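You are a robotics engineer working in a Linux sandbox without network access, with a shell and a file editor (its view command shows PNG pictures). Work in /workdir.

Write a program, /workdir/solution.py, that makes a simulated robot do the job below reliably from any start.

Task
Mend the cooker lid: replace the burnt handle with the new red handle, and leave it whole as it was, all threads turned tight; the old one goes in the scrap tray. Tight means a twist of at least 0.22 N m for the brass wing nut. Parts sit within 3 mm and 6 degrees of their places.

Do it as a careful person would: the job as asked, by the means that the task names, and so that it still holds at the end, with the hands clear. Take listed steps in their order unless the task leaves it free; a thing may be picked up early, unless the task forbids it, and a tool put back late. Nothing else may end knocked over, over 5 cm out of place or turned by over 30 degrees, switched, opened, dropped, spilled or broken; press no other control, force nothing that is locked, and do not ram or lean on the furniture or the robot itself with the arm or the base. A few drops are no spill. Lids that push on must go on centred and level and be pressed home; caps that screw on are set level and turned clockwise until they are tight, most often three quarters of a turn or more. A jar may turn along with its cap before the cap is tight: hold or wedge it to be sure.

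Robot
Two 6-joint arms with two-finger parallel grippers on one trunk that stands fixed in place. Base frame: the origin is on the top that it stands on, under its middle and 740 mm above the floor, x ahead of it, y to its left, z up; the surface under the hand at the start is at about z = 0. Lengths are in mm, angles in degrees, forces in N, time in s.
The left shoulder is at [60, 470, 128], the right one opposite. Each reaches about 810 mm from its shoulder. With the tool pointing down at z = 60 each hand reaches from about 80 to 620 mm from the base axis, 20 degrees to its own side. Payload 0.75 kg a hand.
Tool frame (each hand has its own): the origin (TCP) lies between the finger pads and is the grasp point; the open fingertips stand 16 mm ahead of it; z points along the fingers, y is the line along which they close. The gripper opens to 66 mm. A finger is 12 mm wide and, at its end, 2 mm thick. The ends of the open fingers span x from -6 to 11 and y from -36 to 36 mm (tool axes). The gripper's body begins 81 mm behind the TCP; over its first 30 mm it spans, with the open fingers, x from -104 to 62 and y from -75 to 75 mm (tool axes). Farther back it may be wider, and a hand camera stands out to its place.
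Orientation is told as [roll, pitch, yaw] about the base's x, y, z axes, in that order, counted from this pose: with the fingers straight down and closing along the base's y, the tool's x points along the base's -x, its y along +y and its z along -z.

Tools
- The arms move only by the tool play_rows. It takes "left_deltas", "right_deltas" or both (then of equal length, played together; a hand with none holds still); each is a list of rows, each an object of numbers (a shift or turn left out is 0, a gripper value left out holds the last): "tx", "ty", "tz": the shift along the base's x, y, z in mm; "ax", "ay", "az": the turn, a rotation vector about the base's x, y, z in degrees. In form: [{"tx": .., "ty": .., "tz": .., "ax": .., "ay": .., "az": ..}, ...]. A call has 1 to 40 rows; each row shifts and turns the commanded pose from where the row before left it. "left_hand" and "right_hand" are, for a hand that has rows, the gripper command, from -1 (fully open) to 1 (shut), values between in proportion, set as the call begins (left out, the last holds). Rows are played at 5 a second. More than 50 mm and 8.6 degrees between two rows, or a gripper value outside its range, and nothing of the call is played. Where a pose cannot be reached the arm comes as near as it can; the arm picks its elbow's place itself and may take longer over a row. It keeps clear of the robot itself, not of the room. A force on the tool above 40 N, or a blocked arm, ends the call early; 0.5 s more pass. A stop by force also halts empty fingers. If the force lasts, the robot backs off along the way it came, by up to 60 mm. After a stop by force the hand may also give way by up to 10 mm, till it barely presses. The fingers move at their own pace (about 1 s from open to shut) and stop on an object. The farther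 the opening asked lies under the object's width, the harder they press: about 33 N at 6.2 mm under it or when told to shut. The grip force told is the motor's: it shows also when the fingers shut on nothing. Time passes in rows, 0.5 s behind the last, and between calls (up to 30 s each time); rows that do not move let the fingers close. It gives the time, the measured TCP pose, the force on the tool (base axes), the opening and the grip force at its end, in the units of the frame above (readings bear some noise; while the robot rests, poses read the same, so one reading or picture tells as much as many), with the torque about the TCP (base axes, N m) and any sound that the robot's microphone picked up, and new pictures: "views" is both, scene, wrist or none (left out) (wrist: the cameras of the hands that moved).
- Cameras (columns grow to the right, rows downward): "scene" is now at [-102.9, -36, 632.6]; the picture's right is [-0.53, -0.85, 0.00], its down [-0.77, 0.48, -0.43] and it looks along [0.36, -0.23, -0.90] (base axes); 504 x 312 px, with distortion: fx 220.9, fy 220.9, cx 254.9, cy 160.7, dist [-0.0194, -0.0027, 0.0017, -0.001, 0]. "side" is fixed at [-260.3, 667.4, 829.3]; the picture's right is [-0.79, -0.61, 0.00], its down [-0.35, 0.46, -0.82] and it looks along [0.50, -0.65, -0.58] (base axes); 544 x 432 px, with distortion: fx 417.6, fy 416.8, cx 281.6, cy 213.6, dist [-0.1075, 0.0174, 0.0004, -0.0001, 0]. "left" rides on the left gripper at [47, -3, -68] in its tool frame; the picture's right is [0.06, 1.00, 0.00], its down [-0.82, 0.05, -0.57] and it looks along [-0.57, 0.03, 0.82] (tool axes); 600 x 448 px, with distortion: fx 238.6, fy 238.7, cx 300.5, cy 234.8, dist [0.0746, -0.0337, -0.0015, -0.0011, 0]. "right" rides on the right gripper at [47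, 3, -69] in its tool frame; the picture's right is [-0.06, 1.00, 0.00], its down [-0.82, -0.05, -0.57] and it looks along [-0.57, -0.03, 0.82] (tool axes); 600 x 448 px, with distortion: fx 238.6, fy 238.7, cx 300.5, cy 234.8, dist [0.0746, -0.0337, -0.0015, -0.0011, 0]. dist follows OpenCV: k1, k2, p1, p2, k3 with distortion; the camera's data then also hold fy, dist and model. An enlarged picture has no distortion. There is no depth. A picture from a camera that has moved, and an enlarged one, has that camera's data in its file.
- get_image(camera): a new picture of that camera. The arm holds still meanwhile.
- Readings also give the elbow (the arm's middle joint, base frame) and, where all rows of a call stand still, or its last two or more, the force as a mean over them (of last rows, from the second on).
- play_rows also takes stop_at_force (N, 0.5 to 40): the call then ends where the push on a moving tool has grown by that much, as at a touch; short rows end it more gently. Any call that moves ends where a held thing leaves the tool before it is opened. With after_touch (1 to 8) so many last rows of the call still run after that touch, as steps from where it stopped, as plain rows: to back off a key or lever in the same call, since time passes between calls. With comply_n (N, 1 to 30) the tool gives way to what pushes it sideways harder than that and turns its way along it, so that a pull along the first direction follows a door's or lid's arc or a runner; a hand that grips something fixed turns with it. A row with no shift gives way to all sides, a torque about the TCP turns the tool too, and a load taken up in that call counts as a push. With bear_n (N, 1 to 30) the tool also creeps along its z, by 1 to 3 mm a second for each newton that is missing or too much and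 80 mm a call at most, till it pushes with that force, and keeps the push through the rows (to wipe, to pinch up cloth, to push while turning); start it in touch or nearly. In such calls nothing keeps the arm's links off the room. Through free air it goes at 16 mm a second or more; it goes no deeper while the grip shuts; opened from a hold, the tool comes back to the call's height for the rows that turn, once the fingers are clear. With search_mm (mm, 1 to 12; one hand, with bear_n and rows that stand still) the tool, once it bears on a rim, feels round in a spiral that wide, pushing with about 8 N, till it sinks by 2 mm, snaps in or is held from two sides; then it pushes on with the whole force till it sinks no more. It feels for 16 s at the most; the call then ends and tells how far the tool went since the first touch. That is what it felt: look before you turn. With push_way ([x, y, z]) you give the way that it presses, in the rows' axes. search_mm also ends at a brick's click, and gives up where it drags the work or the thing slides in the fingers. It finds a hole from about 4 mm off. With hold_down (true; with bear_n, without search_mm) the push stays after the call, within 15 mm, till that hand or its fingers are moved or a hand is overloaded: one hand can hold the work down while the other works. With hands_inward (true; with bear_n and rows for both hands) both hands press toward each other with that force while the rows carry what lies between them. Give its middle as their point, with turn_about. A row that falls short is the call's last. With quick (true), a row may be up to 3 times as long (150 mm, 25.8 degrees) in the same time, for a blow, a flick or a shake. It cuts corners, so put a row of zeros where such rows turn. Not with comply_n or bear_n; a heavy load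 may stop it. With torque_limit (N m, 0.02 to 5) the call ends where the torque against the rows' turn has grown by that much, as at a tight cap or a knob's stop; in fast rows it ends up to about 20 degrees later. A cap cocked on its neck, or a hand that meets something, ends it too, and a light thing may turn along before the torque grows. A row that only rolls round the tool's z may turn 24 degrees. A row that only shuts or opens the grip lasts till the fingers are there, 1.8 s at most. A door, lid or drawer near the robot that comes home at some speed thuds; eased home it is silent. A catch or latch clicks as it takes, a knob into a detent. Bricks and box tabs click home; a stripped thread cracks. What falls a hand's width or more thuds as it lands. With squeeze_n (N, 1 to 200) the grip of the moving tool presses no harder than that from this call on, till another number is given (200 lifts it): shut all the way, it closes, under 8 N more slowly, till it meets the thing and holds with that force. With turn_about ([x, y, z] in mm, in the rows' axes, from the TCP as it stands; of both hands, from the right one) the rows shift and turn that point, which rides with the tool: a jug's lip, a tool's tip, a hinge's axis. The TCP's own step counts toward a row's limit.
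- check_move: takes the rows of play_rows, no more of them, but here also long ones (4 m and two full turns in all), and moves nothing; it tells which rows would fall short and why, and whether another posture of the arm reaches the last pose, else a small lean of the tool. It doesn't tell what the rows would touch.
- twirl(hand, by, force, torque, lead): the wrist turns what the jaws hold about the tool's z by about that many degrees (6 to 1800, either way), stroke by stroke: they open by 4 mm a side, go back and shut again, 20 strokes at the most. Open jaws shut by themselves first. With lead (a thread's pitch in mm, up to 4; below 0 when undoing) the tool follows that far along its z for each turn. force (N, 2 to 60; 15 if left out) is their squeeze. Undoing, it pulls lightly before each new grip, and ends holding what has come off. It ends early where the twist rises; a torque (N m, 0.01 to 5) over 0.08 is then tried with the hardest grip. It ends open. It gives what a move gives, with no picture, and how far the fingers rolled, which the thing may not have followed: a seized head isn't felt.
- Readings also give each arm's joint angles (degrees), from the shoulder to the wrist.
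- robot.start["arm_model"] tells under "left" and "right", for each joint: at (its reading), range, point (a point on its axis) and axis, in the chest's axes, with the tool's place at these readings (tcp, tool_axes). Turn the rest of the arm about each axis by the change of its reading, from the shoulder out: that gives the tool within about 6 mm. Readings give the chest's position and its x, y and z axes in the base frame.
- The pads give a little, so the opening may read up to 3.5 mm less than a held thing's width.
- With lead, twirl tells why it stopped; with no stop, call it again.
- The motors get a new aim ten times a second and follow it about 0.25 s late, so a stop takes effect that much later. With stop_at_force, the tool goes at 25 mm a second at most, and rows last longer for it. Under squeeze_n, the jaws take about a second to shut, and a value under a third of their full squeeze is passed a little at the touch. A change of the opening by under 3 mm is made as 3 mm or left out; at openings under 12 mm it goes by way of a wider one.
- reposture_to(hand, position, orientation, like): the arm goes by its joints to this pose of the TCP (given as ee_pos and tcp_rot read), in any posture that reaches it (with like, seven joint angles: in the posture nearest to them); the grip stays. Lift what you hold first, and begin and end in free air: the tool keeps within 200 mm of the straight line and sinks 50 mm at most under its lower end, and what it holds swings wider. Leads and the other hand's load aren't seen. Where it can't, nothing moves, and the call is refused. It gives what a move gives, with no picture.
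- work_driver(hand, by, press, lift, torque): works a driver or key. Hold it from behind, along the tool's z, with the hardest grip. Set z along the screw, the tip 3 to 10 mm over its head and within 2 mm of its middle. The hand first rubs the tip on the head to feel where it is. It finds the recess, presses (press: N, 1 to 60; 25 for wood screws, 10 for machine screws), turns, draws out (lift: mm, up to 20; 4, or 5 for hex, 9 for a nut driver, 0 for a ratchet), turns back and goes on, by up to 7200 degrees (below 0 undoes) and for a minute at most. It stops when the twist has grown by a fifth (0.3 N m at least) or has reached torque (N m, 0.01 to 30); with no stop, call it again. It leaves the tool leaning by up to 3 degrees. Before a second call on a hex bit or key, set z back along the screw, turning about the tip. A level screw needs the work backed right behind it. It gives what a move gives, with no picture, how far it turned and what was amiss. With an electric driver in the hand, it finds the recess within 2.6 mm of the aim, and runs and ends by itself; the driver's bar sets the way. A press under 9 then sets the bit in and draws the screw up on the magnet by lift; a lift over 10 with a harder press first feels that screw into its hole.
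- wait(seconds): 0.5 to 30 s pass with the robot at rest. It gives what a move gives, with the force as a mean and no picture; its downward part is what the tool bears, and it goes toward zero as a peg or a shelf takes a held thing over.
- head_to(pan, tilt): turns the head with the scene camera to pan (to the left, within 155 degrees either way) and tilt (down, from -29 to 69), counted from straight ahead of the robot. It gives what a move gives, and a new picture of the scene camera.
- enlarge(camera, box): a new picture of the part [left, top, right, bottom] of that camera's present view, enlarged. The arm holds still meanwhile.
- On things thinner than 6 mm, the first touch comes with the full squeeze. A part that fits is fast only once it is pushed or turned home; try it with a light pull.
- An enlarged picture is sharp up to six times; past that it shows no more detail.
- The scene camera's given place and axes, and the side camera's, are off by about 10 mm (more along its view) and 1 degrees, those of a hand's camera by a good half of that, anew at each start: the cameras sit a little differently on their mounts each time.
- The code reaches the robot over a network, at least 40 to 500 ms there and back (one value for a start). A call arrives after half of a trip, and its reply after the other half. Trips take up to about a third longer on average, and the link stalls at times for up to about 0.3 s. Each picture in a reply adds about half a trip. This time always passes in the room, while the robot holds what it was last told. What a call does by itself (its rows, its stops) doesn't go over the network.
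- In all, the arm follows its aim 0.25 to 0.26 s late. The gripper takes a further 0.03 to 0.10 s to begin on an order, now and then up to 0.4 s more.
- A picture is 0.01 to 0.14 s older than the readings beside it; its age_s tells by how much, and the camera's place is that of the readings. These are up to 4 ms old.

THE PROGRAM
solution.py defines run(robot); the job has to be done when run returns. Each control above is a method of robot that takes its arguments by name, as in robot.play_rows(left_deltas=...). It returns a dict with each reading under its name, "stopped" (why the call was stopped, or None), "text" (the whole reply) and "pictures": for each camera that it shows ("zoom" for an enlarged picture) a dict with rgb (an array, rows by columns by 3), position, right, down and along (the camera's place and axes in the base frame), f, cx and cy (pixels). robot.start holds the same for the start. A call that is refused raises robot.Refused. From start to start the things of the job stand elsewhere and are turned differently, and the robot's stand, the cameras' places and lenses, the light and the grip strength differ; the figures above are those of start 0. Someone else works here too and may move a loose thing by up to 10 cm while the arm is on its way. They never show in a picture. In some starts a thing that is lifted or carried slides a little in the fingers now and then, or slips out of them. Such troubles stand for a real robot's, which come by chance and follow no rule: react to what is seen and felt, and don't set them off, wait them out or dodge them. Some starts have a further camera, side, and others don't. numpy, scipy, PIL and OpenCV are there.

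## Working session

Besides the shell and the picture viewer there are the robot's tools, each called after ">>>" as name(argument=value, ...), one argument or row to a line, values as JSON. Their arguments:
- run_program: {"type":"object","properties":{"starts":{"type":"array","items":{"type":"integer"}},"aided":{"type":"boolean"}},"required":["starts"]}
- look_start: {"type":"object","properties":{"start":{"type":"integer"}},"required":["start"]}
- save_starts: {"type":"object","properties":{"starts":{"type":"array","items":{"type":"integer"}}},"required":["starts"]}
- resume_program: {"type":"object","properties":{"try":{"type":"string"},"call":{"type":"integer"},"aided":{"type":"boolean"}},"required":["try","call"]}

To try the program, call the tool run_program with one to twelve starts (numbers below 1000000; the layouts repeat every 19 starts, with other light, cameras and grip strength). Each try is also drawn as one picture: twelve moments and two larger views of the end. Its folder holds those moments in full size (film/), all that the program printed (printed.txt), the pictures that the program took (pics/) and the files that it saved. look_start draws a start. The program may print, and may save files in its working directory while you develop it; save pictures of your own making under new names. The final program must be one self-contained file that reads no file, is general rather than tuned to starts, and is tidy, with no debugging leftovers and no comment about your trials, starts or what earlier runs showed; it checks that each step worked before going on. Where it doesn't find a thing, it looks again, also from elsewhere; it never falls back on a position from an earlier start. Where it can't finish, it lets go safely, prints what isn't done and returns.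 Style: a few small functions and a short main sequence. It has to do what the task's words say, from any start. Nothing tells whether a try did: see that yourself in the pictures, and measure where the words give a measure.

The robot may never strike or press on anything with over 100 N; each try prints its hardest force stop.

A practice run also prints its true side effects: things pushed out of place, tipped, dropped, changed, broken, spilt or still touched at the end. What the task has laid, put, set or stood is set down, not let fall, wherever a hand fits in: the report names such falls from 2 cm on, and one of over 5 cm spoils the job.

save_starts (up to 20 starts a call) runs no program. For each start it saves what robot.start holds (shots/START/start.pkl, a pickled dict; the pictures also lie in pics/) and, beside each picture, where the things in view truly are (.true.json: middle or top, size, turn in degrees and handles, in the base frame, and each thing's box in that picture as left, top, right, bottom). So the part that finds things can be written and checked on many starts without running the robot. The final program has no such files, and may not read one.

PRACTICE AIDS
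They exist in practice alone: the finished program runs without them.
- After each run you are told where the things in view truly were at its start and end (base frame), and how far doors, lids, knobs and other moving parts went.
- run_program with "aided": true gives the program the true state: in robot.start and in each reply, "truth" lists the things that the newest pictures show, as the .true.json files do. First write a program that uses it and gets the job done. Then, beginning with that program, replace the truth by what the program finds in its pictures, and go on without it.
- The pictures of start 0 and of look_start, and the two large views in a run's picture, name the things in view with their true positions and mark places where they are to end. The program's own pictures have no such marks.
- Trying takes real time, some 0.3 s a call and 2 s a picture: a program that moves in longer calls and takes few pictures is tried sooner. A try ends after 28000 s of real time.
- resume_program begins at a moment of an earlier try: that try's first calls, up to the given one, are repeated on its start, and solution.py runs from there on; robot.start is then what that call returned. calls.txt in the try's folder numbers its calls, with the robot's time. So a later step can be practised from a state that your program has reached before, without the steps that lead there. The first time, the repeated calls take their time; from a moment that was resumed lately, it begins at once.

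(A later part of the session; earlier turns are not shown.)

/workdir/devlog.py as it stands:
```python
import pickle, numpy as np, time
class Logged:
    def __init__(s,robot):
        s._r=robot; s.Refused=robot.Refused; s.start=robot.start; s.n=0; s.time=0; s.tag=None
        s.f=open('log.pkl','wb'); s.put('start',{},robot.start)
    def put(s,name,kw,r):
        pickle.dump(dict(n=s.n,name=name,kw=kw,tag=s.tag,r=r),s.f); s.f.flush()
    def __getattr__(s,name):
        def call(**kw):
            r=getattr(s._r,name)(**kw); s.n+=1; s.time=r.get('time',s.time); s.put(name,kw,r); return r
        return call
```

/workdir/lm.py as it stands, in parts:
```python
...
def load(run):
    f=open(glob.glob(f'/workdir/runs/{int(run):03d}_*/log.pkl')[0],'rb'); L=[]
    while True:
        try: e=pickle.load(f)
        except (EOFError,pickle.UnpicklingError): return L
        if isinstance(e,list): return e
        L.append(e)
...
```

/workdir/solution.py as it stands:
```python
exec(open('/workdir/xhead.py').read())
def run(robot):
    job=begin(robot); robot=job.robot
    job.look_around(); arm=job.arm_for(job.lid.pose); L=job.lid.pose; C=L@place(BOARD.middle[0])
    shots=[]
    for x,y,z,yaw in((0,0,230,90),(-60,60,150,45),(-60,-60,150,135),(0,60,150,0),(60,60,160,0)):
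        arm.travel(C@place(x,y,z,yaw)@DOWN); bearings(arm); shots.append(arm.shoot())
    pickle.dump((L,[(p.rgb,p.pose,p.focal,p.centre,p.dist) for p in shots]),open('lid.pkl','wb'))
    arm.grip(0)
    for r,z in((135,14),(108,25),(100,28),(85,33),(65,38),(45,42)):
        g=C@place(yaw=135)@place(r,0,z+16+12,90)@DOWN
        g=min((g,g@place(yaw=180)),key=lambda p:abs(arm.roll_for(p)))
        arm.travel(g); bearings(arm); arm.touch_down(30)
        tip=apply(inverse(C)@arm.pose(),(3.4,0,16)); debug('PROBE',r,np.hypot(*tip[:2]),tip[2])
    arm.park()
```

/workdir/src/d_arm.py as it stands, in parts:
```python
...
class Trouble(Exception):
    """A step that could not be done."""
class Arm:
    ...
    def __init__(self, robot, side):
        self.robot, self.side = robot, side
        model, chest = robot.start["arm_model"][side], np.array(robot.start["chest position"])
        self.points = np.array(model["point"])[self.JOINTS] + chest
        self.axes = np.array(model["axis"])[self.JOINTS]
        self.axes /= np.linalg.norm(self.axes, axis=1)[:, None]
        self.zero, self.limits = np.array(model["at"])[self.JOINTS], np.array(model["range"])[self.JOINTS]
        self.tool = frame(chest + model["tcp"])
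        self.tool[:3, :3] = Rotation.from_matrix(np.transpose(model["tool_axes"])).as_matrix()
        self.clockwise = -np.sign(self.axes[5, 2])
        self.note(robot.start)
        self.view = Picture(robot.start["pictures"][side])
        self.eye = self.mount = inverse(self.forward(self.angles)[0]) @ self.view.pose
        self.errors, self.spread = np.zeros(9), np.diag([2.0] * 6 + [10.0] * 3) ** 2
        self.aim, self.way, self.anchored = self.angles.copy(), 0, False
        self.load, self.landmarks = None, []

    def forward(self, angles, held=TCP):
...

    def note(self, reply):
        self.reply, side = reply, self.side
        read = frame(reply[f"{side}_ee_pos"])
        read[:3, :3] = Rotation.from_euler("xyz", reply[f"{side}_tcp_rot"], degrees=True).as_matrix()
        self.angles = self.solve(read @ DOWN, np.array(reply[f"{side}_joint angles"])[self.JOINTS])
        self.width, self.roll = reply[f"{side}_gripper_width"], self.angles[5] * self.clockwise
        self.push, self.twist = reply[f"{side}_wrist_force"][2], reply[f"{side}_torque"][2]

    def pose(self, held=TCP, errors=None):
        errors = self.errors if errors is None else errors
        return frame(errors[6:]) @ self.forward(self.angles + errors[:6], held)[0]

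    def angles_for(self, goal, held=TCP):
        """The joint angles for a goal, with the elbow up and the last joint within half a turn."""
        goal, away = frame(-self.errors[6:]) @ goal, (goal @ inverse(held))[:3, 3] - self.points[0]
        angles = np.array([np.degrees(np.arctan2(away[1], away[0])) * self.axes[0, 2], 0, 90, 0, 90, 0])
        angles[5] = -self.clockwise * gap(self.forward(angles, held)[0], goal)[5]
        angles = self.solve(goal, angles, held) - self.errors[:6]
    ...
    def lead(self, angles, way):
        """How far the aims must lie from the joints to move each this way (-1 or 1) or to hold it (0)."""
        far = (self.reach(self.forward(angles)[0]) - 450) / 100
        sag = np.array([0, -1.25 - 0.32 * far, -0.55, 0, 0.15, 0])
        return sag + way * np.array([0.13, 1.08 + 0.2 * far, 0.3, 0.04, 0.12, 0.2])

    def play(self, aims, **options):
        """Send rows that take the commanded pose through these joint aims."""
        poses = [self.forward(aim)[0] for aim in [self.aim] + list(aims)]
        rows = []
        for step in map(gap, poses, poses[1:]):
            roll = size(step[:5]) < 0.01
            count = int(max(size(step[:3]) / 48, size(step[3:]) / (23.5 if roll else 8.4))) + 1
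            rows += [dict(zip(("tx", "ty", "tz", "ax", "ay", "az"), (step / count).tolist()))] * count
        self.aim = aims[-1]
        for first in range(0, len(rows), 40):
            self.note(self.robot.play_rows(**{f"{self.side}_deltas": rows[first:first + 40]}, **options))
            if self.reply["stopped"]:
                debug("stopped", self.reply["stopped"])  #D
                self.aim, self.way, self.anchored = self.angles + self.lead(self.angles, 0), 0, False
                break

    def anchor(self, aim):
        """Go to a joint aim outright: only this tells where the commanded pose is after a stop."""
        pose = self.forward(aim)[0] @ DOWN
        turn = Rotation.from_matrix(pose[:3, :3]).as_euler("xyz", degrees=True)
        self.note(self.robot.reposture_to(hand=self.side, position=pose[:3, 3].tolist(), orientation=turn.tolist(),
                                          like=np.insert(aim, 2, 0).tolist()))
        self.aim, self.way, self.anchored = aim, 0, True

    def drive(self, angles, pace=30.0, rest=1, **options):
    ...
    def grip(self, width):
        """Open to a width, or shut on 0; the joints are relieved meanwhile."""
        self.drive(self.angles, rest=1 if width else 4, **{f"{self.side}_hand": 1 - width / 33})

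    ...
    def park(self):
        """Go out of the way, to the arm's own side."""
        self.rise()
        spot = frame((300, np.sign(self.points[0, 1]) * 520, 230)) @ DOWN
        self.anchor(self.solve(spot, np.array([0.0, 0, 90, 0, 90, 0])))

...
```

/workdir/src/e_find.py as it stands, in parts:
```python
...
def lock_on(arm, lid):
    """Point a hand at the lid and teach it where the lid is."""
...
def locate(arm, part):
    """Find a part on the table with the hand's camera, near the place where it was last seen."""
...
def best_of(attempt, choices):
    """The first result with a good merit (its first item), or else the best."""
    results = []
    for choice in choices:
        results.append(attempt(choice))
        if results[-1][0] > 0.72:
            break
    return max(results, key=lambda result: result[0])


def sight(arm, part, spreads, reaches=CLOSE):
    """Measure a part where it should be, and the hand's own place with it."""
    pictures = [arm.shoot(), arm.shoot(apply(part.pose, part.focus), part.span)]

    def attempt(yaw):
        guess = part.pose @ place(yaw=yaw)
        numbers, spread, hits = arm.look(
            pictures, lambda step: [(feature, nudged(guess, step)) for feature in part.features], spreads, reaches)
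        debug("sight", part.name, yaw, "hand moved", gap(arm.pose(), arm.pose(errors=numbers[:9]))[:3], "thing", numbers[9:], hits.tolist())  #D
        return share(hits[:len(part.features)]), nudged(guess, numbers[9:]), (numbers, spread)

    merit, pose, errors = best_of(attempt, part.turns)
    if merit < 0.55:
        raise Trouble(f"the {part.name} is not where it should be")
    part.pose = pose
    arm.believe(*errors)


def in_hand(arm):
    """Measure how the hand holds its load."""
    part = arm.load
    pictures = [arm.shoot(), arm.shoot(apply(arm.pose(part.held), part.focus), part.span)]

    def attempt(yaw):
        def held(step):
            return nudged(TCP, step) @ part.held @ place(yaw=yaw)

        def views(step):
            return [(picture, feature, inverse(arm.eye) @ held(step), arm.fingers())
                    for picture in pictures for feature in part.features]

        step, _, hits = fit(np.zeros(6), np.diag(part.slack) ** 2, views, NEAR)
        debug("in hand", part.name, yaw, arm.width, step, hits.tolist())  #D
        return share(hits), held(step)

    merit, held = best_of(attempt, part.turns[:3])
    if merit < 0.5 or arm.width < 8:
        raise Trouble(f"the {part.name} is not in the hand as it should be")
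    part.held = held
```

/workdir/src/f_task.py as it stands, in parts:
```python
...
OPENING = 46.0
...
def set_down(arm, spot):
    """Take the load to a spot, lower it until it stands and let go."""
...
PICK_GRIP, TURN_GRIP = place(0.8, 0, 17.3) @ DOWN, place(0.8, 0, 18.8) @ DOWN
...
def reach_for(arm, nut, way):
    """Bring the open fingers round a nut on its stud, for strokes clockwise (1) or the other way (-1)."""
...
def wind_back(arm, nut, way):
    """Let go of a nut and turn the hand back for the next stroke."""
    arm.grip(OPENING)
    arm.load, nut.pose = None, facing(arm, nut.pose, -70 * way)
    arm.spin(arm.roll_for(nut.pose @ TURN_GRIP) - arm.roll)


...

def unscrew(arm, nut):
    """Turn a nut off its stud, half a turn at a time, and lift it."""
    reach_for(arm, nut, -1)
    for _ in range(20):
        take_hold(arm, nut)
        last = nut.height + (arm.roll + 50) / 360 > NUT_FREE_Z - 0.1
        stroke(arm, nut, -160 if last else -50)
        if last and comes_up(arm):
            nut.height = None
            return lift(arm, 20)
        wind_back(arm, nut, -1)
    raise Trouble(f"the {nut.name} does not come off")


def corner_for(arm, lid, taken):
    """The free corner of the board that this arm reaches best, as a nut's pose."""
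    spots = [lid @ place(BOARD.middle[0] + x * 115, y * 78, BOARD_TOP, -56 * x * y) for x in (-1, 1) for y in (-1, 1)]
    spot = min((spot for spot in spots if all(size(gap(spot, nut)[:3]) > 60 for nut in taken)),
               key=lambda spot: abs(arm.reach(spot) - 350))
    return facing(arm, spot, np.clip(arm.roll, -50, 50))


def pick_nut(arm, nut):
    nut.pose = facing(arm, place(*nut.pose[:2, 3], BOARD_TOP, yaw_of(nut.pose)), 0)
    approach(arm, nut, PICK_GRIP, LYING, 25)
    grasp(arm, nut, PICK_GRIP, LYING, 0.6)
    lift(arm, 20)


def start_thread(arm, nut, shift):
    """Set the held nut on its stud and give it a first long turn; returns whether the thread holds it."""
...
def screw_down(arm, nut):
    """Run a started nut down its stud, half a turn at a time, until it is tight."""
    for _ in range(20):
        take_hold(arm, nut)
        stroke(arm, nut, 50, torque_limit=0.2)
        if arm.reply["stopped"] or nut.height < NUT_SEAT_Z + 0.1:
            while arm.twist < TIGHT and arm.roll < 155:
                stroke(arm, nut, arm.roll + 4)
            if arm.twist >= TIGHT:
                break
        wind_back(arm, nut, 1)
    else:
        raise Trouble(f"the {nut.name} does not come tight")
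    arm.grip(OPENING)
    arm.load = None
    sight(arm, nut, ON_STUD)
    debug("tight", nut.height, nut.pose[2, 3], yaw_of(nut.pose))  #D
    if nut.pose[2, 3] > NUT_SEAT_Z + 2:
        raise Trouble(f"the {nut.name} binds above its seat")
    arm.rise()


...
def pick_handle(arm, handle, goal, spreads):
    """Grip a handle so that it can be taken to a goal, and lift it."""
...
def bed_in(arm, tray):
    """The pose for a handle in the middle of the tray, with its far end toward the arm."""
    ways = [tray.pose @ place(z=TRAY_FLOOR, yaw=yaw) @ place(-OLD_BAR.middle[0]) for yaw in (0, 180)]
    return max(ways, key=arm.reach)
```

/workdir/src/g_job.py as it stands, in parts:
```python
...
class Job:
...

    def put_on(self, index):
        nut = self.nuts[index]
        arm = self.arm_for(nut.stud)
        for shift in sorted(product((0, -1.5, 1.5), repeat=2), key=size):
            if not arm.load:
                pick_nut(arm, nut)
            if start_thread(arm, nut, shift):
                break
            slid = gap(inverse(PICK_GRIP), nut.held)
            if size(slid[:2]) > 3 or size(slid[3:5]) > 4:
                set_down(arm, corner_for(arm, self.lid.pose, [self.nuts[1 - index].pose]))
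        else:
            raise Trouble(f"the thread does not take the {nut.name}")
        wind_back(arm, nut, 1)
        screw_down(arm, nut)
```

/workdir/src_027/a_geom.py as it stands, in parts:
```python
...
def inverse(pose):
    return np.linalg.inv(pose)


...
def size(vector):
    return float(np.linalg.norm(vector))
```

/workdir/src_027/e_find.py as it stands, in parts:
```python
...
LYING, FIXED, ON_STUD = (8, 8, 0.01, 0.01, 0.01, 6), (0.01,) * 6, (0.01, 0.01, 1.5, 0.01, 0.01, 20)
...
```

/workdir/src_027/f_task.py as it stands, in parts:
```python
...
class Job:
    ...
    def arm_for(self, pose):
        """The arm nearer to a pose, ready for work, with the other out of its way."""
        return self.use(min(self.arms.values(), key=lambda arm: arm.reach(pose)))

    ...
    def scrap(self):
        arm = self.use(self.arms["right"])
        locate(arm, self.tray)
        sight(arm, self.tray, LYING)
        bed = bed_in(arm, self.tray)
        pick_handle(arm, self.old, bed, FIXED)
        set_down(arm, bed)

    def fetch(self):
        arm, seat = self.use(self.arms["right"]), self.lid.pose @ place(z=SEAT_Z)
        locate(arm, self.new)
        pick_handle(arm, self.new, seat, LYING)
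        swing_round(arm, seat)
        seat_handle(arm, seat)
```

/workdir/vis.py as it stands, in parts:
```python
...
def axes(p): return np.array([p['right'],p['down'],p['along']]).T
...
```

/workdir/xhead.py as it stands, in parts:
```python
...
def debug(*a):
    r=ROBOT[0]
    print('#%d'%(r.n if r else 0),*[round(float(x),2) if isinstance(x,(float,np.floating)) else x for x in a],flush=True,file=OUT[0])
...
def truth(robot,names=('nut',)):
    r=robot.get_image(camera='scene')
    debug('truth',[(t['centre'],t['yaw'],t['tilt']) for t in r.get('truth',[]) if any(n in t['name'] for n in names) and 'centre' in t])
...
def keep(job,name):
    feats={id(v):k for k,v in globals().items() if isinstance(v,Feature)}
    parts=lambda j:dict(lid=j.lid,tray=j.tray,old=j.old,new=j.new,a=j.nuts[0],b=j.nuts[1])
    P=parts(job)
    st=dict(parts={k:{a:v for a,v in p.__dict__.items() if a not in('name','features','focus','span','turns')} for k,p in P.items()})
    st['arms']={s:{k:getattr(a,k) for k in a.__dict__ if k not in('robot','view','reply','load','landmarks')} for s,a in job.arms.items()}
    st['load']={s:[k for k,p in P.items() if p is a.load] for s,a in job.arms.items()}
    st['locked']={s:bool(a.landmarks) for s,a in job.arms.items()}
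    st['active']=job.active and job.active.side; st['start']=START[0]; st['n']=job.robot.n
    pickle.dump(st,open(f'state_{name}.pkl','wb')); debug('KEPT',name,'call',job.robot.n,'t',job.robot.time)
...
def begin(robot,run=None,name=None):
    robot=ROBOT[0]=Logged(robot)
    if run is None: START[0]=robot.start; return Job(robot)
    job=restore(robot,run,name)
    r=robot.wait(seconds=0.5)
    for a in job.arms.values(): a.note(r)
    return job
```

```bash
cd /workdir; cp -r src src_032; python3 - <<'E'
import re
def sub(path, a, b, n=1):
    s=open(path).read(); assert s.count(a)>=1,(path,a); open(path,'w').write(s.replace(a,b,n))
# arm: stops and lost loads
sub('src/d_arm.py','''        self.clockwise = -np.sign(self.axes[5, 2])
        self.note(robot.start)
''','''        self.clockwise = -np.sign(self.axes[5, 2])
        self.load, self.landmarks = None, []
        self.note(robot.start)
''')
sub('src/d_arm.py','''        self.aim, self.way, self.anchored = self.angles.copy(), 0, False
        self.load, self.landmarks = None, []
''','''        self.aim, self.way, self.anchored = self.angles.copy(), 0, False
''')
sub('src/d_arm.py','''    def note(self, reply):
        self.reply, side = reply, self.side
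''','''    def note(self, reply, may_stop=False):
        """Take in the readings of a reply; a lost load or an unlooked-for stop is trouble."""
        self.stopped, side = reply.get("stopped"), self.side
''')
sub('src/d_arm.py','''reply[f"{side}_torque"][2]
''','''reply[f"{side}_torque"][2]
        if self.stopped:
            debug("stopped", self.stopped)  #D
            self.aim, self.way, self.anchored = self.angles + self.lead(self.angles, 0), 0, False
        if self.load and self.width < 8:
            part, self.load = self.load, None
            part.pose = self.pose(part.held)
            raise Trouble(f"the {part.name} has slipped out of the fingers")
        if self.stopped and not may_stop:
            raise Trouble(f"the {side} arm was stopped ({self.stopped})")
''')
sub('src/d_arm.py','''            self.note(self.robot.play_rows(**{f"{self.side}_deltas": rows[first:first + 40]}, **options))
            if self.reply["stopped"]:
                debug("stopped", self.reply["stopped"])  #D
                self.aim, self.way, self.anchored = self.angles + self.lead(self.angles, 0), 0, False
                break
''','''            reply = self.robot.play_rows(**{f"{self.side}_deltas": rows[first:first + 40]}, **options)
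            self.note(reply, may_stop="torque_limit" in options)
            if self.stopped:
                break
''')
sub('src/d_arm.py','''        self.note(self.robot.reposture_to(hand=self.side, position=pose[:3, 3].tolist(), orientation=turn.tolist(),
                                          like=np.insert(aim, 2, 0).tolist()))
        self.aim, self.way, self.anchored = aim, 0, True
''','''        reply = self.robot.reposture_to(hand=self.side, position=pose[:3, 3].tolist(), orientation=turn.tolist(),
                                        like=np.insert(aim, 2, 0).tolist())
        self.aim, self.way, self.anchored = aim, 0, True
        self.note(reply)
''')
sub('src/f_task.py','arm.reply["stopped"]','arm.stopped')
sub('src/e_find.py','results[-1][0] > 0.72','results[-1][0] > 0.6')
sub('src/e_find.py','''    if merit < 0.55:
        raise Trouble(f"the {part.name} is not where''','''    if merit < 0.42:
        raise Trouble(f"the {part.name} is not where''')
sub('src/e_find.py','if merit < 0.5 or arm.width < 8:','if merit < 0.42:')
sub('src/g_job.py','''        unscrew(arm, nut)
        set_down''','''        if nut.height is not None:
            unscrew(arm, nut)
        elif not arm.load:
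            pick_nut(arm, nut)
        set_down''')
sub('src/g_job.py','''        locate(arm, self.tray)
        sight(arm, self.tray, LYING)
        bed = bed_in(arm, self.tray)
        pick_handle(arm, self.old, bed, FIXED)
        set_down(arm, bed)''','''        if not arm.load:
            locate(arm, self.tray)
            sight(arm, self.tray, LYING)
            pick_handle(arm, self.old, bed_in(arm, self.tray), FIXED)
        set_down(arm, bed_in(arm, self.tray))''')
sub('src/g_job.py','''        locate(arm, self.new)
        pick_handle(arm, self.new, seat, LYING)
''','''        if not arm.load:
            locate(arm, self.new)
            pick_handle(arm, self.new, seat, LYING)
''')
s=open('src/g_job.py').read()
i=s.index('    def put_on')
s=s[:i]+'''    def put_on(self, index):
        nut = self.nuts[index]
        arm = self.arm_for(nut.stud)
        if nut.height is None:
            self.start(arm, nut, self.nuts[1 - index])
            wind_back(arm, nut, 1)
        else:
            reach_for(arm, nut, 1)
        screw_down(arm, nut)

    def start(self, arm, nut, other):
        for shift in sorted(product((0, -1.5, 1.5), repeat=2), key=size):
            if not arm.load:
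                pick_nut(arm, nut)
            if start_thread(arm, nut, shift):
                return
            slid = gap(inverse(PICK_GRIP), nut.held)
            if size(slid[:2]) > 3 or size(slid[3:5]) > 4:
                set_down(arm, corner_for(arm, self.lid.pose, [other.pose]))
        raise Trouble(f"the thread does not take the {nut.name}")

    def recover(self):
        """Get the working hand clear, with its load if that is loose, and find its bearings afresh."""
        arm = self.active
        if arm is None:
            return
        if arm.load is None or (isinstance(arm.load, Nut) and arm.load.height is not None):
            arm.load = None
            arm.grip(OPENING)
        lock_on(arm, self.lid)

    def persist(self, step, *args):
        """Do a step, taking it up again from where things stand when something goes amiss."""
        for attempt in range(4):
            try:
                if attempt:
                    self.recover()
                return step(*args)
            except (Trouble, self.robot.Refused) as trouble:
                print(f"Trouble: {trouble}.")
                debug("TROUBLE", trouble); truth(self.robot, ("nut", "handle", "tray"))  #D
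        raise Trouble("too many tries")


def run(robot):
    job = Job(robot)
    job = begin(robot)  #D
    steps = [("find the parts", job.look_around),
             ("take off the inner nut", job.take_off, 0), ("take off the outer nut", job.take_off, 1),
             ("put the burnt handle in the tray", job.scrap), ("fit the red handle", job.fetch),
             ("tighten the inner nut", job.put_on, 0), ("tighten the outer nut", job.put_on, 1)]
    try:
        while steps:
            job.persist(*steps[0][1:])
            steps.pop(0)
            keep(job, str(6 - len(steps)))  #D
        job.active.park()
    except (Trouble, robot.Refused):
        print("Not done: " + "; ".join(step[0] for step in steps) + ".")
'''
open('src/g_job.py','w').write(s)
E
cat > build.py <<'E'
import glob,sys,re
parts=[open(f).read() for f in sorted(glob.glob('/workdir/src/[a-z]_*.py'))]
text='\n\n\n'.join('\n'.join(l for l in p.strip('\n').split('\n') if not l.rstrip().endswith('#D')) for p in parts)+'\n'
assert 'debug' not in text and 'truth' not in text
open(sys.argv[1] if len(sys.argv)>1 else '/workdir/solution.py','w').write(text)
compile(text,'solution.py','exec'); print(len(text.split('\n')),'lines')
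E
python3 build.py; grep -n "reply" xhead.py; sed -i "s/'robot','view','reply','load'/'robot','view','load'/" xhead.py; python3 -c "import solution"
```

```text
1078 lines
45:    st['arms']={s:{k:getattr(a,k) for k in a.__dict__ if k not in('robot','view','reply','load','landmarks')} for s,a in job.arms.items()}
```

>>> run_program(
  starts=[33,34],
)

```text
start 33: the program ran to its end; ended at 1375 s after 715 calls; force stops 0; side effects: none; picture: runs/033_start33/film.png
truly, at the start (base frame, mm): red handle middle [39.0, -148.0, 8.0], turned -17.0 degrees; brass wing nut middle [350.0, 75.0, 76.0], turned -90.0 degrees; brass wing nut middle [350.0, 15.0, 76.0], turned -90.0 degrees; burnt handle middle [350.0, -2.0, 58.0], turned -90.0 degrees; scrap top [356.0, -182.0, 4.0], turned 75.0 degrees; scrap tray middle [356.0, -182.0, 15.0], turned 75.0 degrees; leaflet middle [588.0, 261.0, 133.0], turned -85.0 degrees
truly, at the end (base frame, mm): red handle middle [350.0, -3.0, 58.0], turned -90.0 degrees; brass wing nut middle [350.0, 75.0, 76.0], turned 107.0 degrees; brass wing nut middle [350.0, 15.0, 76.0], turned 82.0 degrees; burnt handle middle [351.0, -184.0, 12.0], turned -105.0 degrees; scrap top [356.0, -182.0, 4.0], turned 75.0 degrees; leaflet middle [588.0, 261.0, 133.0], turned -85.0 degrees; scrap tray middle [356.0, -182.0, 15.0], turned 75.0 degrees

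start 34: the program ran to its end; ended at 1135 s after 700 calls; force stops 0; side effects: pc nut0 is still touched; picture: runs/033_start34/film.png
truly, at the start (base frame, mm): red handle middle [109.0, -238.0, 8.0], turned -101.0 degrees; brass wing nut middle [350.0, -25.0, 76.0], turned -90.0 degrees; brass wing nut middle [350.0, -85.0, 76.0], turned -90.0 degrees; burnt handle middle [350.0, -102.0, 58.0], turned -90.0 degrees; scrap top [335.0, -297.0, 4.0], turned 96.0 degrees; scrap tray middle [335.0, -297.0, 15.0], turned 96.0 degrees; leaflet middle [636.0, 135.0, 133.0], turned -87.0 degrees
truly, at the end (base frame, mm): red handle middle [351.0, -103.0, 58.0], turned -90.0 degrees; brass wing nut middle [350.0, -25.0, 76.0], turned -171.0 degrees; brass wing nut middle [427.0, -97.0, 24.0], turned 34.0 degrees; burnt handle middle [334.0, -307.0, 12.0], turned -85.0 degrees; scrap top [335.0, -297.0, 4.0], turned 96.0 degrees; scrap tray middle [335.0, -297.0, 15.0], turned 96.0 degrees; leaflet middle [636.0, 135.0, 133.0], turned -87.0 degrees
Trouble: the fingers miss the inner wing nut.
Trouble: the fingers miss the inner wing nut.
Trouble: the fingers miss the inner wing nut.
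Trouble: the fingers miss the inner wing nut.
Not done: tighten the inner nut; tighten the outer nut.
```

```bash
cd /workdir; ls runs/033_start34 | head; wc -l runs/033_start34/calls.txt; sed -n 1,3p runs/033_start34/calls.txt | cut -c1-250; tail -130 runs/033_start34/calls.txt | cut -c1-140 | head -60
```

```text
calls.txt
film
film.png
pics
printed.txt
solution.py
700 runs/033_start34/calls.txt
1 0.8 s reposture_to
2 2.9 s reposture_to
3 3.8 s reposture_to
571 940.3 s play_rows
572 941.6 s play_rows
573 943.5 s play_rows
574 944.6 s wait
575 944.8 s get_image
576 945.1 s enlarge
577 946.4 s play_rows
578 948.0 s play_rows
579 953.5 s play_rows
580 954.6 s play_rows
581 960.1 s play_rows
582 961.3 s wait
583 961.5 s get_image
584 961.7 s enlarge
585 963.0 s play_rows
586 964.3 s play_rows
587 965.4 s play_rows
588 967.1 s play_rows
589 972.5 s play_rows
590 973.6 s play_rows
591 979.1 s play_rows
592 980.3 s wait
593 980.5 s get_image
594 980.7 s enlarge
595 982.0 s play_rows
596 983.3 s play_rows
597 984.4 s play_rows
598 986.1 s play_rows
599 987.2 s play_rows
600 988.6 s play_rows
601 997.3 s play_rows
602 998.2 s play_rows
603 999.3 s play_rows
604 1000.5 s wait
605 1000.6 s get_image
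606 1008.7 s play_rows
607 1010.0 s play_rows
608 1011.1 s wait
609 1011.3 s get_image
610 1011.6 s enlarge
611 1012.9 s play_rows
612 1014.0 s play_rows
613 1015.1 s play_rows
614 1016.2 s wait
615 1016.4 s get_image
616 1016.7 s enlarge
617 1018.0 s play_rows
618 1019.1 s play_rows
619 1020.1 s play_rows
620 1021.4 s play_rows
621 1022.6 s wait
622 1022.8 s get_image
623 1023.0 s enlarge
624 1024.3 s play_rows
625 1026.6 s play_rows
626 1027.8 s wait
627 1028.0 s get_image
628 1028.2 s enlarge
629 1029.5 s play_rows
630 1030.5 s play_rows
```

View /workdir/runs/033_start34/film.png

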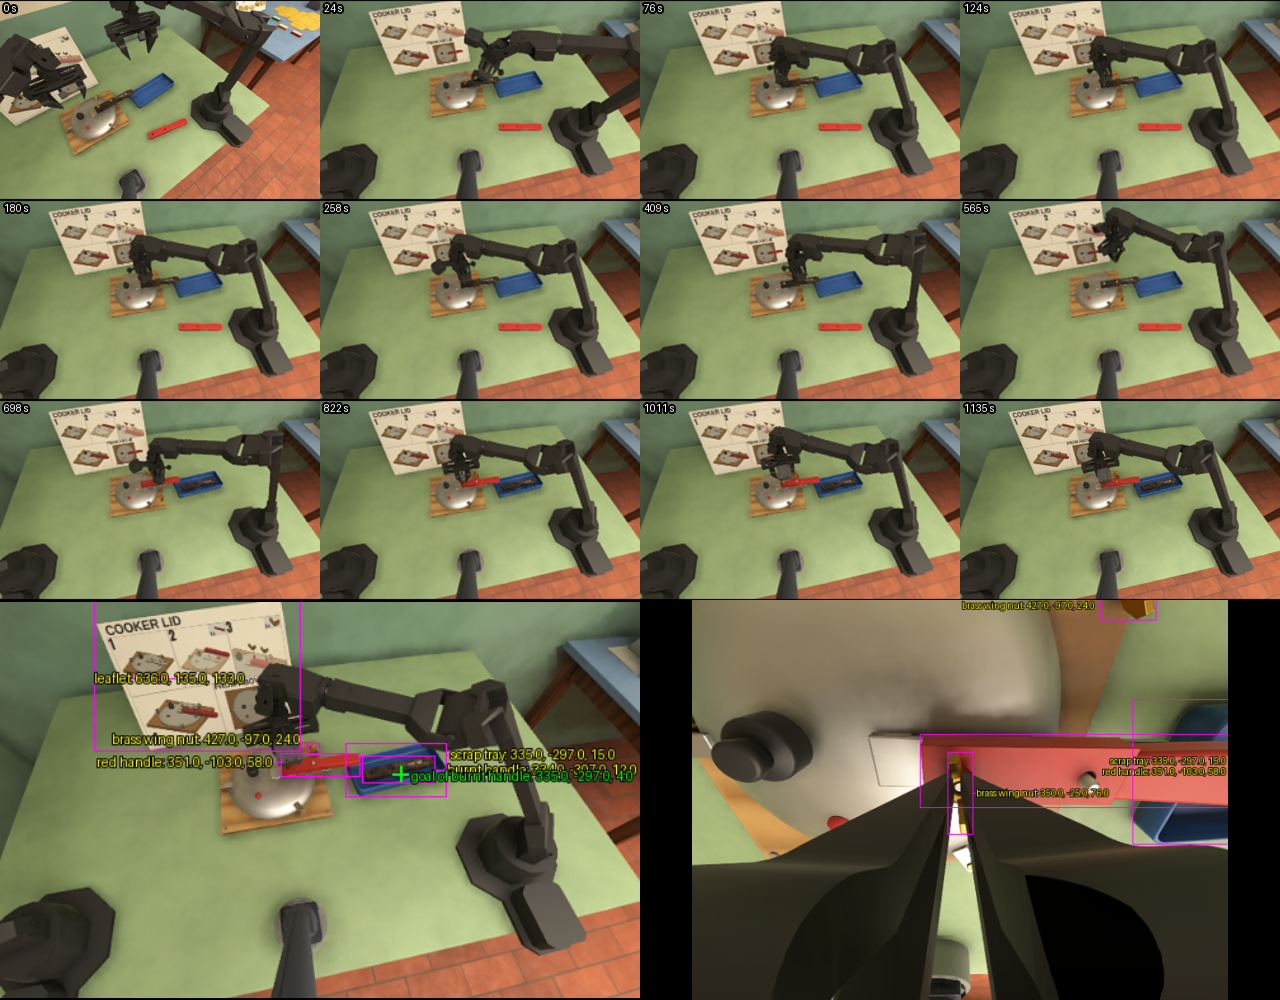

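```bash
cd /workdir; cp solution.py fallback_033.py; echo "exec(open('/workdir/xhead.py').read())" > solution.py
```

```text
(no output)
```

>>> run_program(
  starts=[34,35,36,37,38,39,40,41,42,43,44,45],
  aided=true,
)

```text
start 34: the program ran to its end; ended at 1405 s after 870 calls; force stops 0; side effects: none; picture: runs/034_start34/film.png
truly, at the start (base frame, mm): red handle middle [109.0, -238.0, 8.0], turned -101.0 degrees; brass wing nut middle [350.0, -25.0, 76.0], turned -90.0 degrees; brass wing nut middle [350.0, -85.0, 76.0], turned -90.0 degrees; burnt handle middle [350.0, -102.0, 58.0], turned -90.0 degrees; scrap top [335.0, -297.0, 4.0], turned 96.0 degrees; scrap tray middle [335.0, -297.0, 15.0], turned 96.0 degrees; leaflet middle [636.0, 135.0, 133.0], turned -87.0 degrees
truly, at the end (base frame, mm): red handle middle [351.0, -103.0, 58.0], turned -90.0 degrees; brass wing nut middle [350.0, -25.0, 76.0], turned -160.0 degrees; brass wing nut middle [350.0, -85.0, 76.0], turned -167.0 degrees; burnt handle middle [335.0, -307.0, 12.0], turned -86.0 degrees; scrap top [335.0, -297.0, 4.0], turned 96.0 degrees; scrap tray middle [335.0, -297.0, 15.0], turned 96.0 degrees
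Trouble: the fingers miss the inner wing nut.
Trouble: the fingers miss the inner wing nut.
Trouble: the fingers miss the inner wing nut.

start 35: the program ran to its end; ended at 1213 s after 744 calls; force stops 0; side effects: none; picture: runs/034_start35/film.png
truly, at the start (base frame, mm): red handle middle [143.0, -164.0, 8.0], turned 110.0 degrees; brass wing nut middle [350.0, 25.0, 76.0], turned -90.0 degrees; brass wing nut middle [350.0, -35.0, 76.0], turned -90.0 degrees; burnt handle middle [350.0, -52.0, 58.0], turned -90.0 degrees; scrap top [294.0, -283.0, 4.0], turned -84.0 degrees; scrap tray middle [294.0, -283.0, 15.0], turned -84.0 degrees; leaflet middle [624.0, 31.0, 133.0], turned -96.0 degrees
truly, at the end (base frame, mm): red handle middle [350.0, -53.0, 58.0], turned -90.0 degrees; brass wing nut middle [350.0, 25.0, 76.0], turned -66.0 degrees; brass wing nut middle [350.0, -35.0, 76.0], turned -170.0 degrees; burnt handle middle [293.0, -286.0, 12.0], turned -84.0 degrees; scrap top [294.0, -283.0, 4.0], turned -84.0 degrees; scrap tray middle [294.0, -283.0, 15.0], turned -84.0 degrees

start 36: the program ran to its end; ended at 1317 s after 732 calls; force stops 0; side effects: none; picture: runs/034_start36/film.png
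truly, at the start (base frame, mm): red handle middle [229.0, -234.0, 8.0], turned 54.0 degrees; brass wing nut middle [300.0, 75.0, 76.0], turned -90.0 degrees; brass wing nut middle [300.0, 15.0, 76.0], turned -90.0 degrees; burnt handle middle [300.0, -2.0, 58.0], turned -90.0 degrees; scrap top [448.0, -236.0, 4.0], turned -103.0 degrees; leaflet middle [556.0, 138.0, 133.0], turned -94.0 degrees; scrap tray middle [448.0, -236.0, 15.0], turned -103.0 degrees
truly, at the end (base frame, mm): red handle middle [301.0, -2.0, 58.0], turned -90.0 degrees; brass wing nut middle [300.0, 75.0, 76.0], turned 89.0 degrees; brass wing nut middle [300.0, 15.0, 76.0], turned -105.0 degrees; burnt handle middle [449.0, -237.0, 12.0], turned -103.0 degrees; scrap top [449.0, -236.0, 4.0], turned -103.0 degrees; scrap tray middle [449.0, -236.0, 15.0], turned -103.0 degrees

start 37: the program ran to its end; ended at 1451 s after 745 calls; force stops 0; side effects: none; picture: runs/034_start37/film.png
truly, at the start (base frame, mm): red handle middle [191.0, -185.0, 8.0], turned -87.0 degrees; brass wing nut middle [350.0, 175.0, 76.0], turned -90.0 degrees; brass wing nut middle [350.0, 115.0, 76.0], turned -90.0 degrees; burnt handle middle [350.0, 98.0, 58.0], turned -90.0 degrees; scrap top [415.0, -77.0, 4.0], turned -55.0 degrees; scrap tray middle [415.0, -77.0, 15.0], turned -55.0 degrees; leaflet middle [642.0, 338.0, 133.0], turned -84.0 degrees
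truly, at the end (base frame, mm): red handle middle [349.0, 98.0, 58.0], turned -90.0 degrees; brass wing nut middle [350.0, 175.0, 76.0], turned 101.0 degrees; brass wing nut middle [350.0, 115.0, 76.0], turned 84.0 degrees; burnt handle middle [413.0, -78.0, 12.0], turned -55.0 degrees; scrap top [415.0, -77.0, 4.0], turned -55.0 degrees; leaflet middle [642.0, 338.0, 133.0], turned -84.0 degrees

start 38: the program ran to its end; ended at 1775 s after 1245 calls; force stops 0; side effects: none; picture: runs/034_start38/film.png
truly, at the start (base frame, mm): red handle middle [64.0, -147.0, 8.0], turned -57.0 degrees; brass wing nut middle [250.0, -75.0, 76.0], turned -90.0 degrees; brass wing nut middle [250.0, -135.0, 76.0], turned -90.0 degrees; burnt handle middle [250.0, -152.0, 58.0], turned -90.0 degrees; scrap top [331.0, -407.0, 4.0], turned -81.0 degrees; scrap tray middle [331.0, -407.0, 15.0], turned -81.0 degrees
truly, at the end (base frame, mm): red handle middle [251.0, -153.0, 58.0], turned -89.0 degrees; brass wing nut middle [250.0, -75.0, 76.0], turned -145.0 degrees; brass wing nut middle [250.0, -135.0, 76.0], turned -161.0 degrees; burnt handle middle [331.0, -405.0, 12.0], turned -79.0 degrees; scrap top [331.0, -407.0, 4.0], turned -81.0 degrees; scrap tray middle [331.0, -407.0, 15.0], turned -81.0 degrees
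Trouble: the red handle has slipped out of the fingers.
Trouble: the red handle does not go onto the studs.
Trouble: the red handle does not go onto the studs.

start 39: the program ran to its end; ended at 1270 s after 756 calls; force stops 0; side effects: none; picture: runs/034_start39/film.png
truly, at the start (base frame, mm): red handle middle [135.0, -194.0, 8.0], turned -180.0 degrees; brass wing nut middle [350.0, -75.0, 76.0], turned -90.0 degrees; brass wing nut middle [350.0, -135.0, 76.0], turned -90.0 degrees; burnt handle middle [350.0, -152.0, 58.0], turned -90.0 degrees; scrap top [349.0, -360.0, 4.0], turned -16.0 degrees; scrap tray middle [349.0, -360.0, 15.0], turned -16.0 degrees
truly, at the end (base frame, mm): red handle middle [350.0, -153.0, 58.0], turned -89.0 degrees; brass wing nut middle [350.0, -75.0, 76.0], turned -155.0 degrees; brass wing nut middle [350.0, -135.0, 76.0], turned -171.0 degrees; burnt handle middle [346.0, -360.0, 12.0], turned 164.0 degrees; scrap top [349.0, -360.0, 4.0], turned -16.0 degrees; scrap tray middle [349.0, -360.0, 15.0], turned -16.0 degrees
Trouble: the red handle is not where it should be.

start 40: the program ran to its end; ended at 1021 s after 626 calls; force stops 0; side effects: none; picture: runs/034_start40/film.png
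truly, at the start (base frame, mm): red handle middle [104.0, -109.0, 8.0], turned 108.0 degrees; brass wing nut middle [350.0, 75.0, 76.0], turned -90.0 degrees; brass wing nut middle [350.0, 15.0, 76.0], turned -90.0 degrees; burnt handle middle [350.0, -2.0, 58.0], turned -90.0 degrees; scrap top [342.0, -208.0, 4.0], turned 120.0 degrees; scrap tray middle [342.0, -208.0, 15.0], turned 120.0 degrees; leaflet middle [632.0, 61.0, 133.0], turned -96.0 degrees
truly, at the end (base frame, mm): red handle middle [350.0, -1.0, 58.0], turned -90.0 degrees; brass wing nut middle [350.0, 75.0, 76.0], turned 98.0 degrees; brass wing nut middle [437.0, 209.0, 24.0], turned -31.0 degrees; burnt handle middle [340.0, -208.0, 12.0], turned -60.0 degrees; scrap top [342.0, -208.0, 4.0], turned 120.0 degrees; leaflet middle [632.0, 61.0, 133.0], turned -96.0 degrees; scrap tray middle [342.0, -208.0, 15.0], turned 120.0 degrees
Trouble: the outer wing nut is not where it should be.
Trouble: the outer wing nut is not where it should be.
Trouble: the outer wing nut is not where it should be.
Trouble: the outer wing nut is not where it should be.
Not done: tighten the outer nut.

start 41: the program ran to its end; ended at 1342 s after 747 calls; force stops 0; side effects: none; picture: runs/034_start41/film.png
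truly, at the start (base frame, mm): red handle middle [74.0, -169.0, 8.0], turned -38.0 degrees; brass wing nut middle [250.0, 25.0, 76.0], turned -90.0 degrees; brass wing nut middle [250.0, -35.0, 76.0], turned -90.0 degrees; burnt handle middle [250.0, -52.0, 58.0], turned -90.0 degrees; scrap top [340.0, -245.0, 4.0], turned 78.0 degrees; scrap tray middle [340.0, -245.0, 15.0], turned 78.0 degrees; leaflet middle [523.0, 151.0, 133.0], turned -90.0 degrees
truly, at the end (base frame, mm): red handle middle [251.0, -51.0, 58.0], turned -90.0 degrees; brass wing nut middle [250.0, 25.0, 76.0], turned -92.0 degrees; brass wing nut middle [250.0, -35.0, 76.0], turned -155.0 degrees; burnt handle middle [340.0, -246.0, 12.0], turned -102.0 degrees; scrap top [340.0, -245.0, 4.0], turned 78.0 degrees; scrap tray middle [340.0, -245.0, 15.0], turned 78.0 degrees

start 42: the program ran to its end; ended at 1229 s after 749 calls; force stops 0; side effects: none; picture: runs/034_start42/film.png
truly, at the start (base frame, mm): red handle middle [46.0, -197.0, 8.0], turned -133.0 degrees; brass wing nut middle [300.0, 125.0, 76.0], turned -90.0 degrees; brass wing nut middle [300.0, 65.0, 76.0], turned -90.0 degrees; burnt handle middle [300.0, 48.0, 58.0], turned -90.0 degrees; scrap top [345.0, -180.0, 4.0], turned -85.0 degrees; scrap tray middle [345.0, -180.0, 15.0], turned -85.0 degrees; leaflet middle [546.0, 61.0, 133.0], turned -91.0 degrees
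truly, at the end (base frame, mm): red handle middle [299.0, 48.0, 58.0], turned -90.0 degrees; brass wing nut middle [300.0, 125.0, 76.0], turned 95.0 degrees; brass wing nut middle [300.0, 65.0, 76.0], turned 68.0 degrees; burnt handle middle [351.0, -191.0, 12.0], turned -86.0 degrees; scrap top [345.0, -180.0, 4.0], turned -85.0 degrees; scrap tray middle [345.0, -180.0, 15.0], turned -85.0 degrees

start 43: the program ran to its end; ended at 1291 s after 748 calls; force stops 0; side effects: none; picture: runs/034_start43/film.png
truly, at the start (base frame, mm): red handle middle [143.0, -200.0, 8.0], turned -58.0 degrees; brass wing nut middle [300.0, 25.0, 76.0], turned -90.0 degrees; brass wing nut middle [300.0, -35.0, 76.0], turned -90.0 degrees; burnt handle middle [300.0, -52.0, 58.0], turned -90.0 degrees; scrap top [411.0, -313.0, 4.0], turned -112.0 degrees; scrap tray middle [411.0, -313.0, 15.0], turned -112.0 degrees; leaflet middle [584.0, 225.0, 133.0], turned -90.0 degrees
truly, at the end (base frame, mm): red handle middle [300.0, -52.0, 58.0], turned -90.0 degrees; brass wing nut middle [300.0, 25.0, 76.0], turned -93.0 degrees; brass wing nut middle [300.0, -35.0, 76.0], turned -168.0 degrees; burnt handle middle [410.0, -317.0, 12.0], turned -112.0 degrees; scrap top [411.0, -313.0, 4.0], turned -112.0 degrees; scrap tray middle [411.0, -313.0, 15.0], turned -112.0 degrees; leaflet middle [584.0, 225.0, 133.0], turned -90.0 degrees

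start 44: the program ran to its end; ended at 1506 s after 759 calls; force stops 0; side effects: none; picture: runs/034_start44/film.png
truly, at the start (base frame, mm): red handle middle [177.0, -31.0, 8.0], turned -133.0 degrees; brass wing nut middle [250.0, 175.0, 76.0], turned -90.0 degrees; brass wing nut middle [250.0, 115.0, 76.0], turned -90.0 degrees; burnt handle middle [250.0, 98.0, 58.0], turned -90.0 degrees; scrap top [150.0, -213.0, 4.0], turned -161.0 degrees; leaflet middle [504.0, 158.0, 133.0], turned -84.0 degrees; scrap tray middle [150.0, -213.0, 15.0], turned -161.0 degrees
truly, at the end (base frame, mm): red handle middle [251.0, 99.0, 58.0], turned -90.0 degrees; brass wing nut middle [250.0, 175.0, 76.0], turned 93.0 degrees; brass wing nut middle [250.0, 115.0, 76.0], turned 75.0 degrees; burnt handle middle [149.0, -218.0, 12.0], turned -161.0 degrees; scrap top [150.0, -213.0, 4.0], turned -161.0 degrees; scrap tray middle [150.0, -213.0, 15.0], turned -161.0 degrees; leaflet middle [504.0, 158.0, 133.0], turned -84.0 degrees

start 45: the program ran to its end; ended at 1240 s after 761 calls; force stops 0; side effects: none; picture: runs/034_start45/film.png
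truly, at the start (base frame, mm): red handle middle [148.0, -13.0, 8.0], turned 55.0 degrees; brass wing nut middle [350.0, 175.0, 76.0], turned -90.0 degrees; brass wing nut middle [350.0, 115.0, 76.0], turned -90.0 degrees; burnt handle middle [350.0, 98.0, 58.0], turned -90.0 degrees; scrap top [479.0, -93.0, 4.0], turned -99.0 degrees; scrap tray middle [479.0, -93.0, 15.0], turned -99.0 degrees; leaflet middle [621.0, 276.0, 133.0], turned -100.0 degrees
truly, at the end (base frame, mm): red handle middle [351.0, 99.0, 58.0], turned -90.0 degrees; brass wing nut middle [350.0, 175.0, 76.0], turned 99.0 degrees; brass wing nut middle [350.0, 115.0, 76.0], turned 95.0 degrees; burnt handle middle [478.0, -96.0, 12.0], turned -99.0 degrees; scrap top [479.0, -93.0, 4.0], turned -99.0 degrees; leaflet middle [621.0, 276.0, 133.0], turned -100.0 degrees
Trouble: the red handle has slipped out of the fingers.
```

```bash
cd /workdir; grep -n "gripped inner\|TROUBLE\|tight" runs/034_start34/dbg.txt | tail -24 | cut -c1-170; echo; n=$(grep -n TROUBLE runs/034_start34/dbg.txt | head -1 | cut -d: -f1); sed -n "$((n-14)),$((n+1))p" runs/034_start34/dbg.txt | cut -c1-260
```

```text
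49:#121 gripped inner wing nut 71.55 width 12.6 [-0.01  0.58  1.41  0.07  0.26  0.09]
53:#131 gripped inner wing nut 72.08 width 12.8 [ 0.64 -1.47  0.47 -0.55  0.83  0.17]
57:#142 gripped inner wing nut 72.56 width 2.7 [ 0.37  0.47  6.32 -0.96  0.75  0.29]
58:#142 TROUBLE the fingers miss the inner wing nut
67:#174 gripped inner wing nut 72.39 width 12.8 [ 0.47 -0.27  0.53 -1.12  0.76 -0.11]
71:#184 gripped inner wing nut 73.26 width 2.7 [ 2.47 -1.26  6.26 -0.09  0.13  0.11]
72:#184 TROUBLE the fingers miss the inner wing nut
81:#216 gripped inner wing nut 72.92 width 12.6 [ 0.17  0.62  1.72 -0.7   0.8   0.28]
221:#527 gripped inner wing nut 14.1 width 12.8 [ 1.1   0.99  0.65  0.27 -0.17 -0.16]
238:#563 gripped inner wing nut 71.47 width 12.8 [-0.12  0.2  -0.56 -0.89  0.07  0.21]
242:#572 gripped inner wing nut 71.79 width 12.8 [-0.36  0.12 -1.26 -0.76  0.39  0.24]
246:#583 gripped inner wing nut 71.36 width 12.6 [ 0.48 -0.25  2.97 -0.07  0.41  0.19]
250:#592 gripped inner wing nut 70.82 width 12.8 [ 0.48  0.08 -2.7  -0.2   0.45 -0.16]
254:#603 gripped inner wing nut 70.33 width 12.8 [ 0.21 -0.07 -0.81 -0.02  0.7  -0.33]
258:#615 gripped inner wing nut 69.83 width 12.8 [ 1.64 -0.17 -0.68  0.66 -0.03 -0.11]
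262:#630 gripped inner wing nut 69.17 width 12.8 [ 1.58  0.01 -0.82  0.46 -0.24 -0.03]
266:#645 gripped inner wing nut 68.6 width 12.8 [ 1.91 -0.16 -0.07  1.36 -0.57 -0.67]
270:#659 gripped inner wing nut 68.44 width 12.8 [-0.5  -0.06 -2.83  0.55 -0.12 -0.14]
274:#674 gripped inner wing nut 67.87 width 0.0 [-23.81   7.24  -8.24   0.73   3.87  -1.85]
275:#674 TROUBLE the fingers miss the inner wing nut
288:#705 gripped inner wing nut 67.88 width 12.8 [-0.41  0.42  0.57  0.29 -0.07 -0.31]
292:#720 gripped inner wing nut 67.43 width 12.8 [-1.14  0.1  -0.95  0.01  1.28  0.03]
301:#730 tight 66.25 66.62 20.77
375:#867 tight 66.07 66.19 14.13

#113 settled 3 [-0.4   0.43  1.32  0.27 -0.55 -0.2 ]
#114 gripped inner wing nut 71.01 width 12.8 [ 0.31 -0.64 -1.42 -0.4   0.62  0.19]
#115 stroke 130.4 -49.37 height 70.53 twist -0.04 width 12.8
#120 sight inner wing nut 0 hand moved [ 0.01  0.11 -0.05] thing [0.   0.   0.05 0.   0.   0.17] [[108, 152], [33, 45], [0, 0], [0, 0], [0, 0], [0, 0], [0, 0]]
#120 settled 0 [ 0.3  -0.58 -1.52  0.04 -0.23 -0.28]
#121 gripped inner wing nut 71.55 width 12.6 [-0.01  0.58  1.41  0.07  0.26  0.09]
#122 stroke 130.71 -49.1 height 71.03 twist -0.04 width 12.6
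#127 sight inner wing nut 0 hand moved [ 0.09 -0.33  0.24] thing [-0.    0.    0.02  0.   -0.   -0.13] [[115, 154], [34, 46], [0, 0], [0, 0], [0, 0], [0, 0], [0, 0]]
#130 settled 3 [ 0.39  0.48  0.72  0.51 -0.73 -0.08]
#131 gripped inner wing nut 72.08 width 12.8 [ 0.64 -1.47  0.47 -0.55  0.83  0.17]
#132 stroke 130.72 -49.15 height 71.53 twist -0.04 width 12.8
#137 sight inner wing nut 0 hand moved [-0.35  0.03 -0.18] thing [ 0.    0.   -0.01  0.   -0.   -1.89] [[111, 154], [34, 46], [0, 0], [0, 0], [0, 0], [0, 0], [0, 0]]
#141 settled 4 [ 0.21  0.03 -0.13  1.15 -0.71 -0.33]
#142 gripped inner wing nut 72.56 width 2.7 [ 0.37  0.47  6.32 -0.96  0.75  0.29]
#142 TROUBLE the fingers miss the inner wing nut
#143 truth [([109.0, -238.0, 8.0], -101.0, 0), ([350.0, -25.0, 81.0], 99.0, 0), ([350.0, -85.0, 76.0], -90.0, 0), ([350.0, -102.0, 58.0], -90.0, 0), ([335.0, -297.0, 15.0], 96.0, 0)]
```

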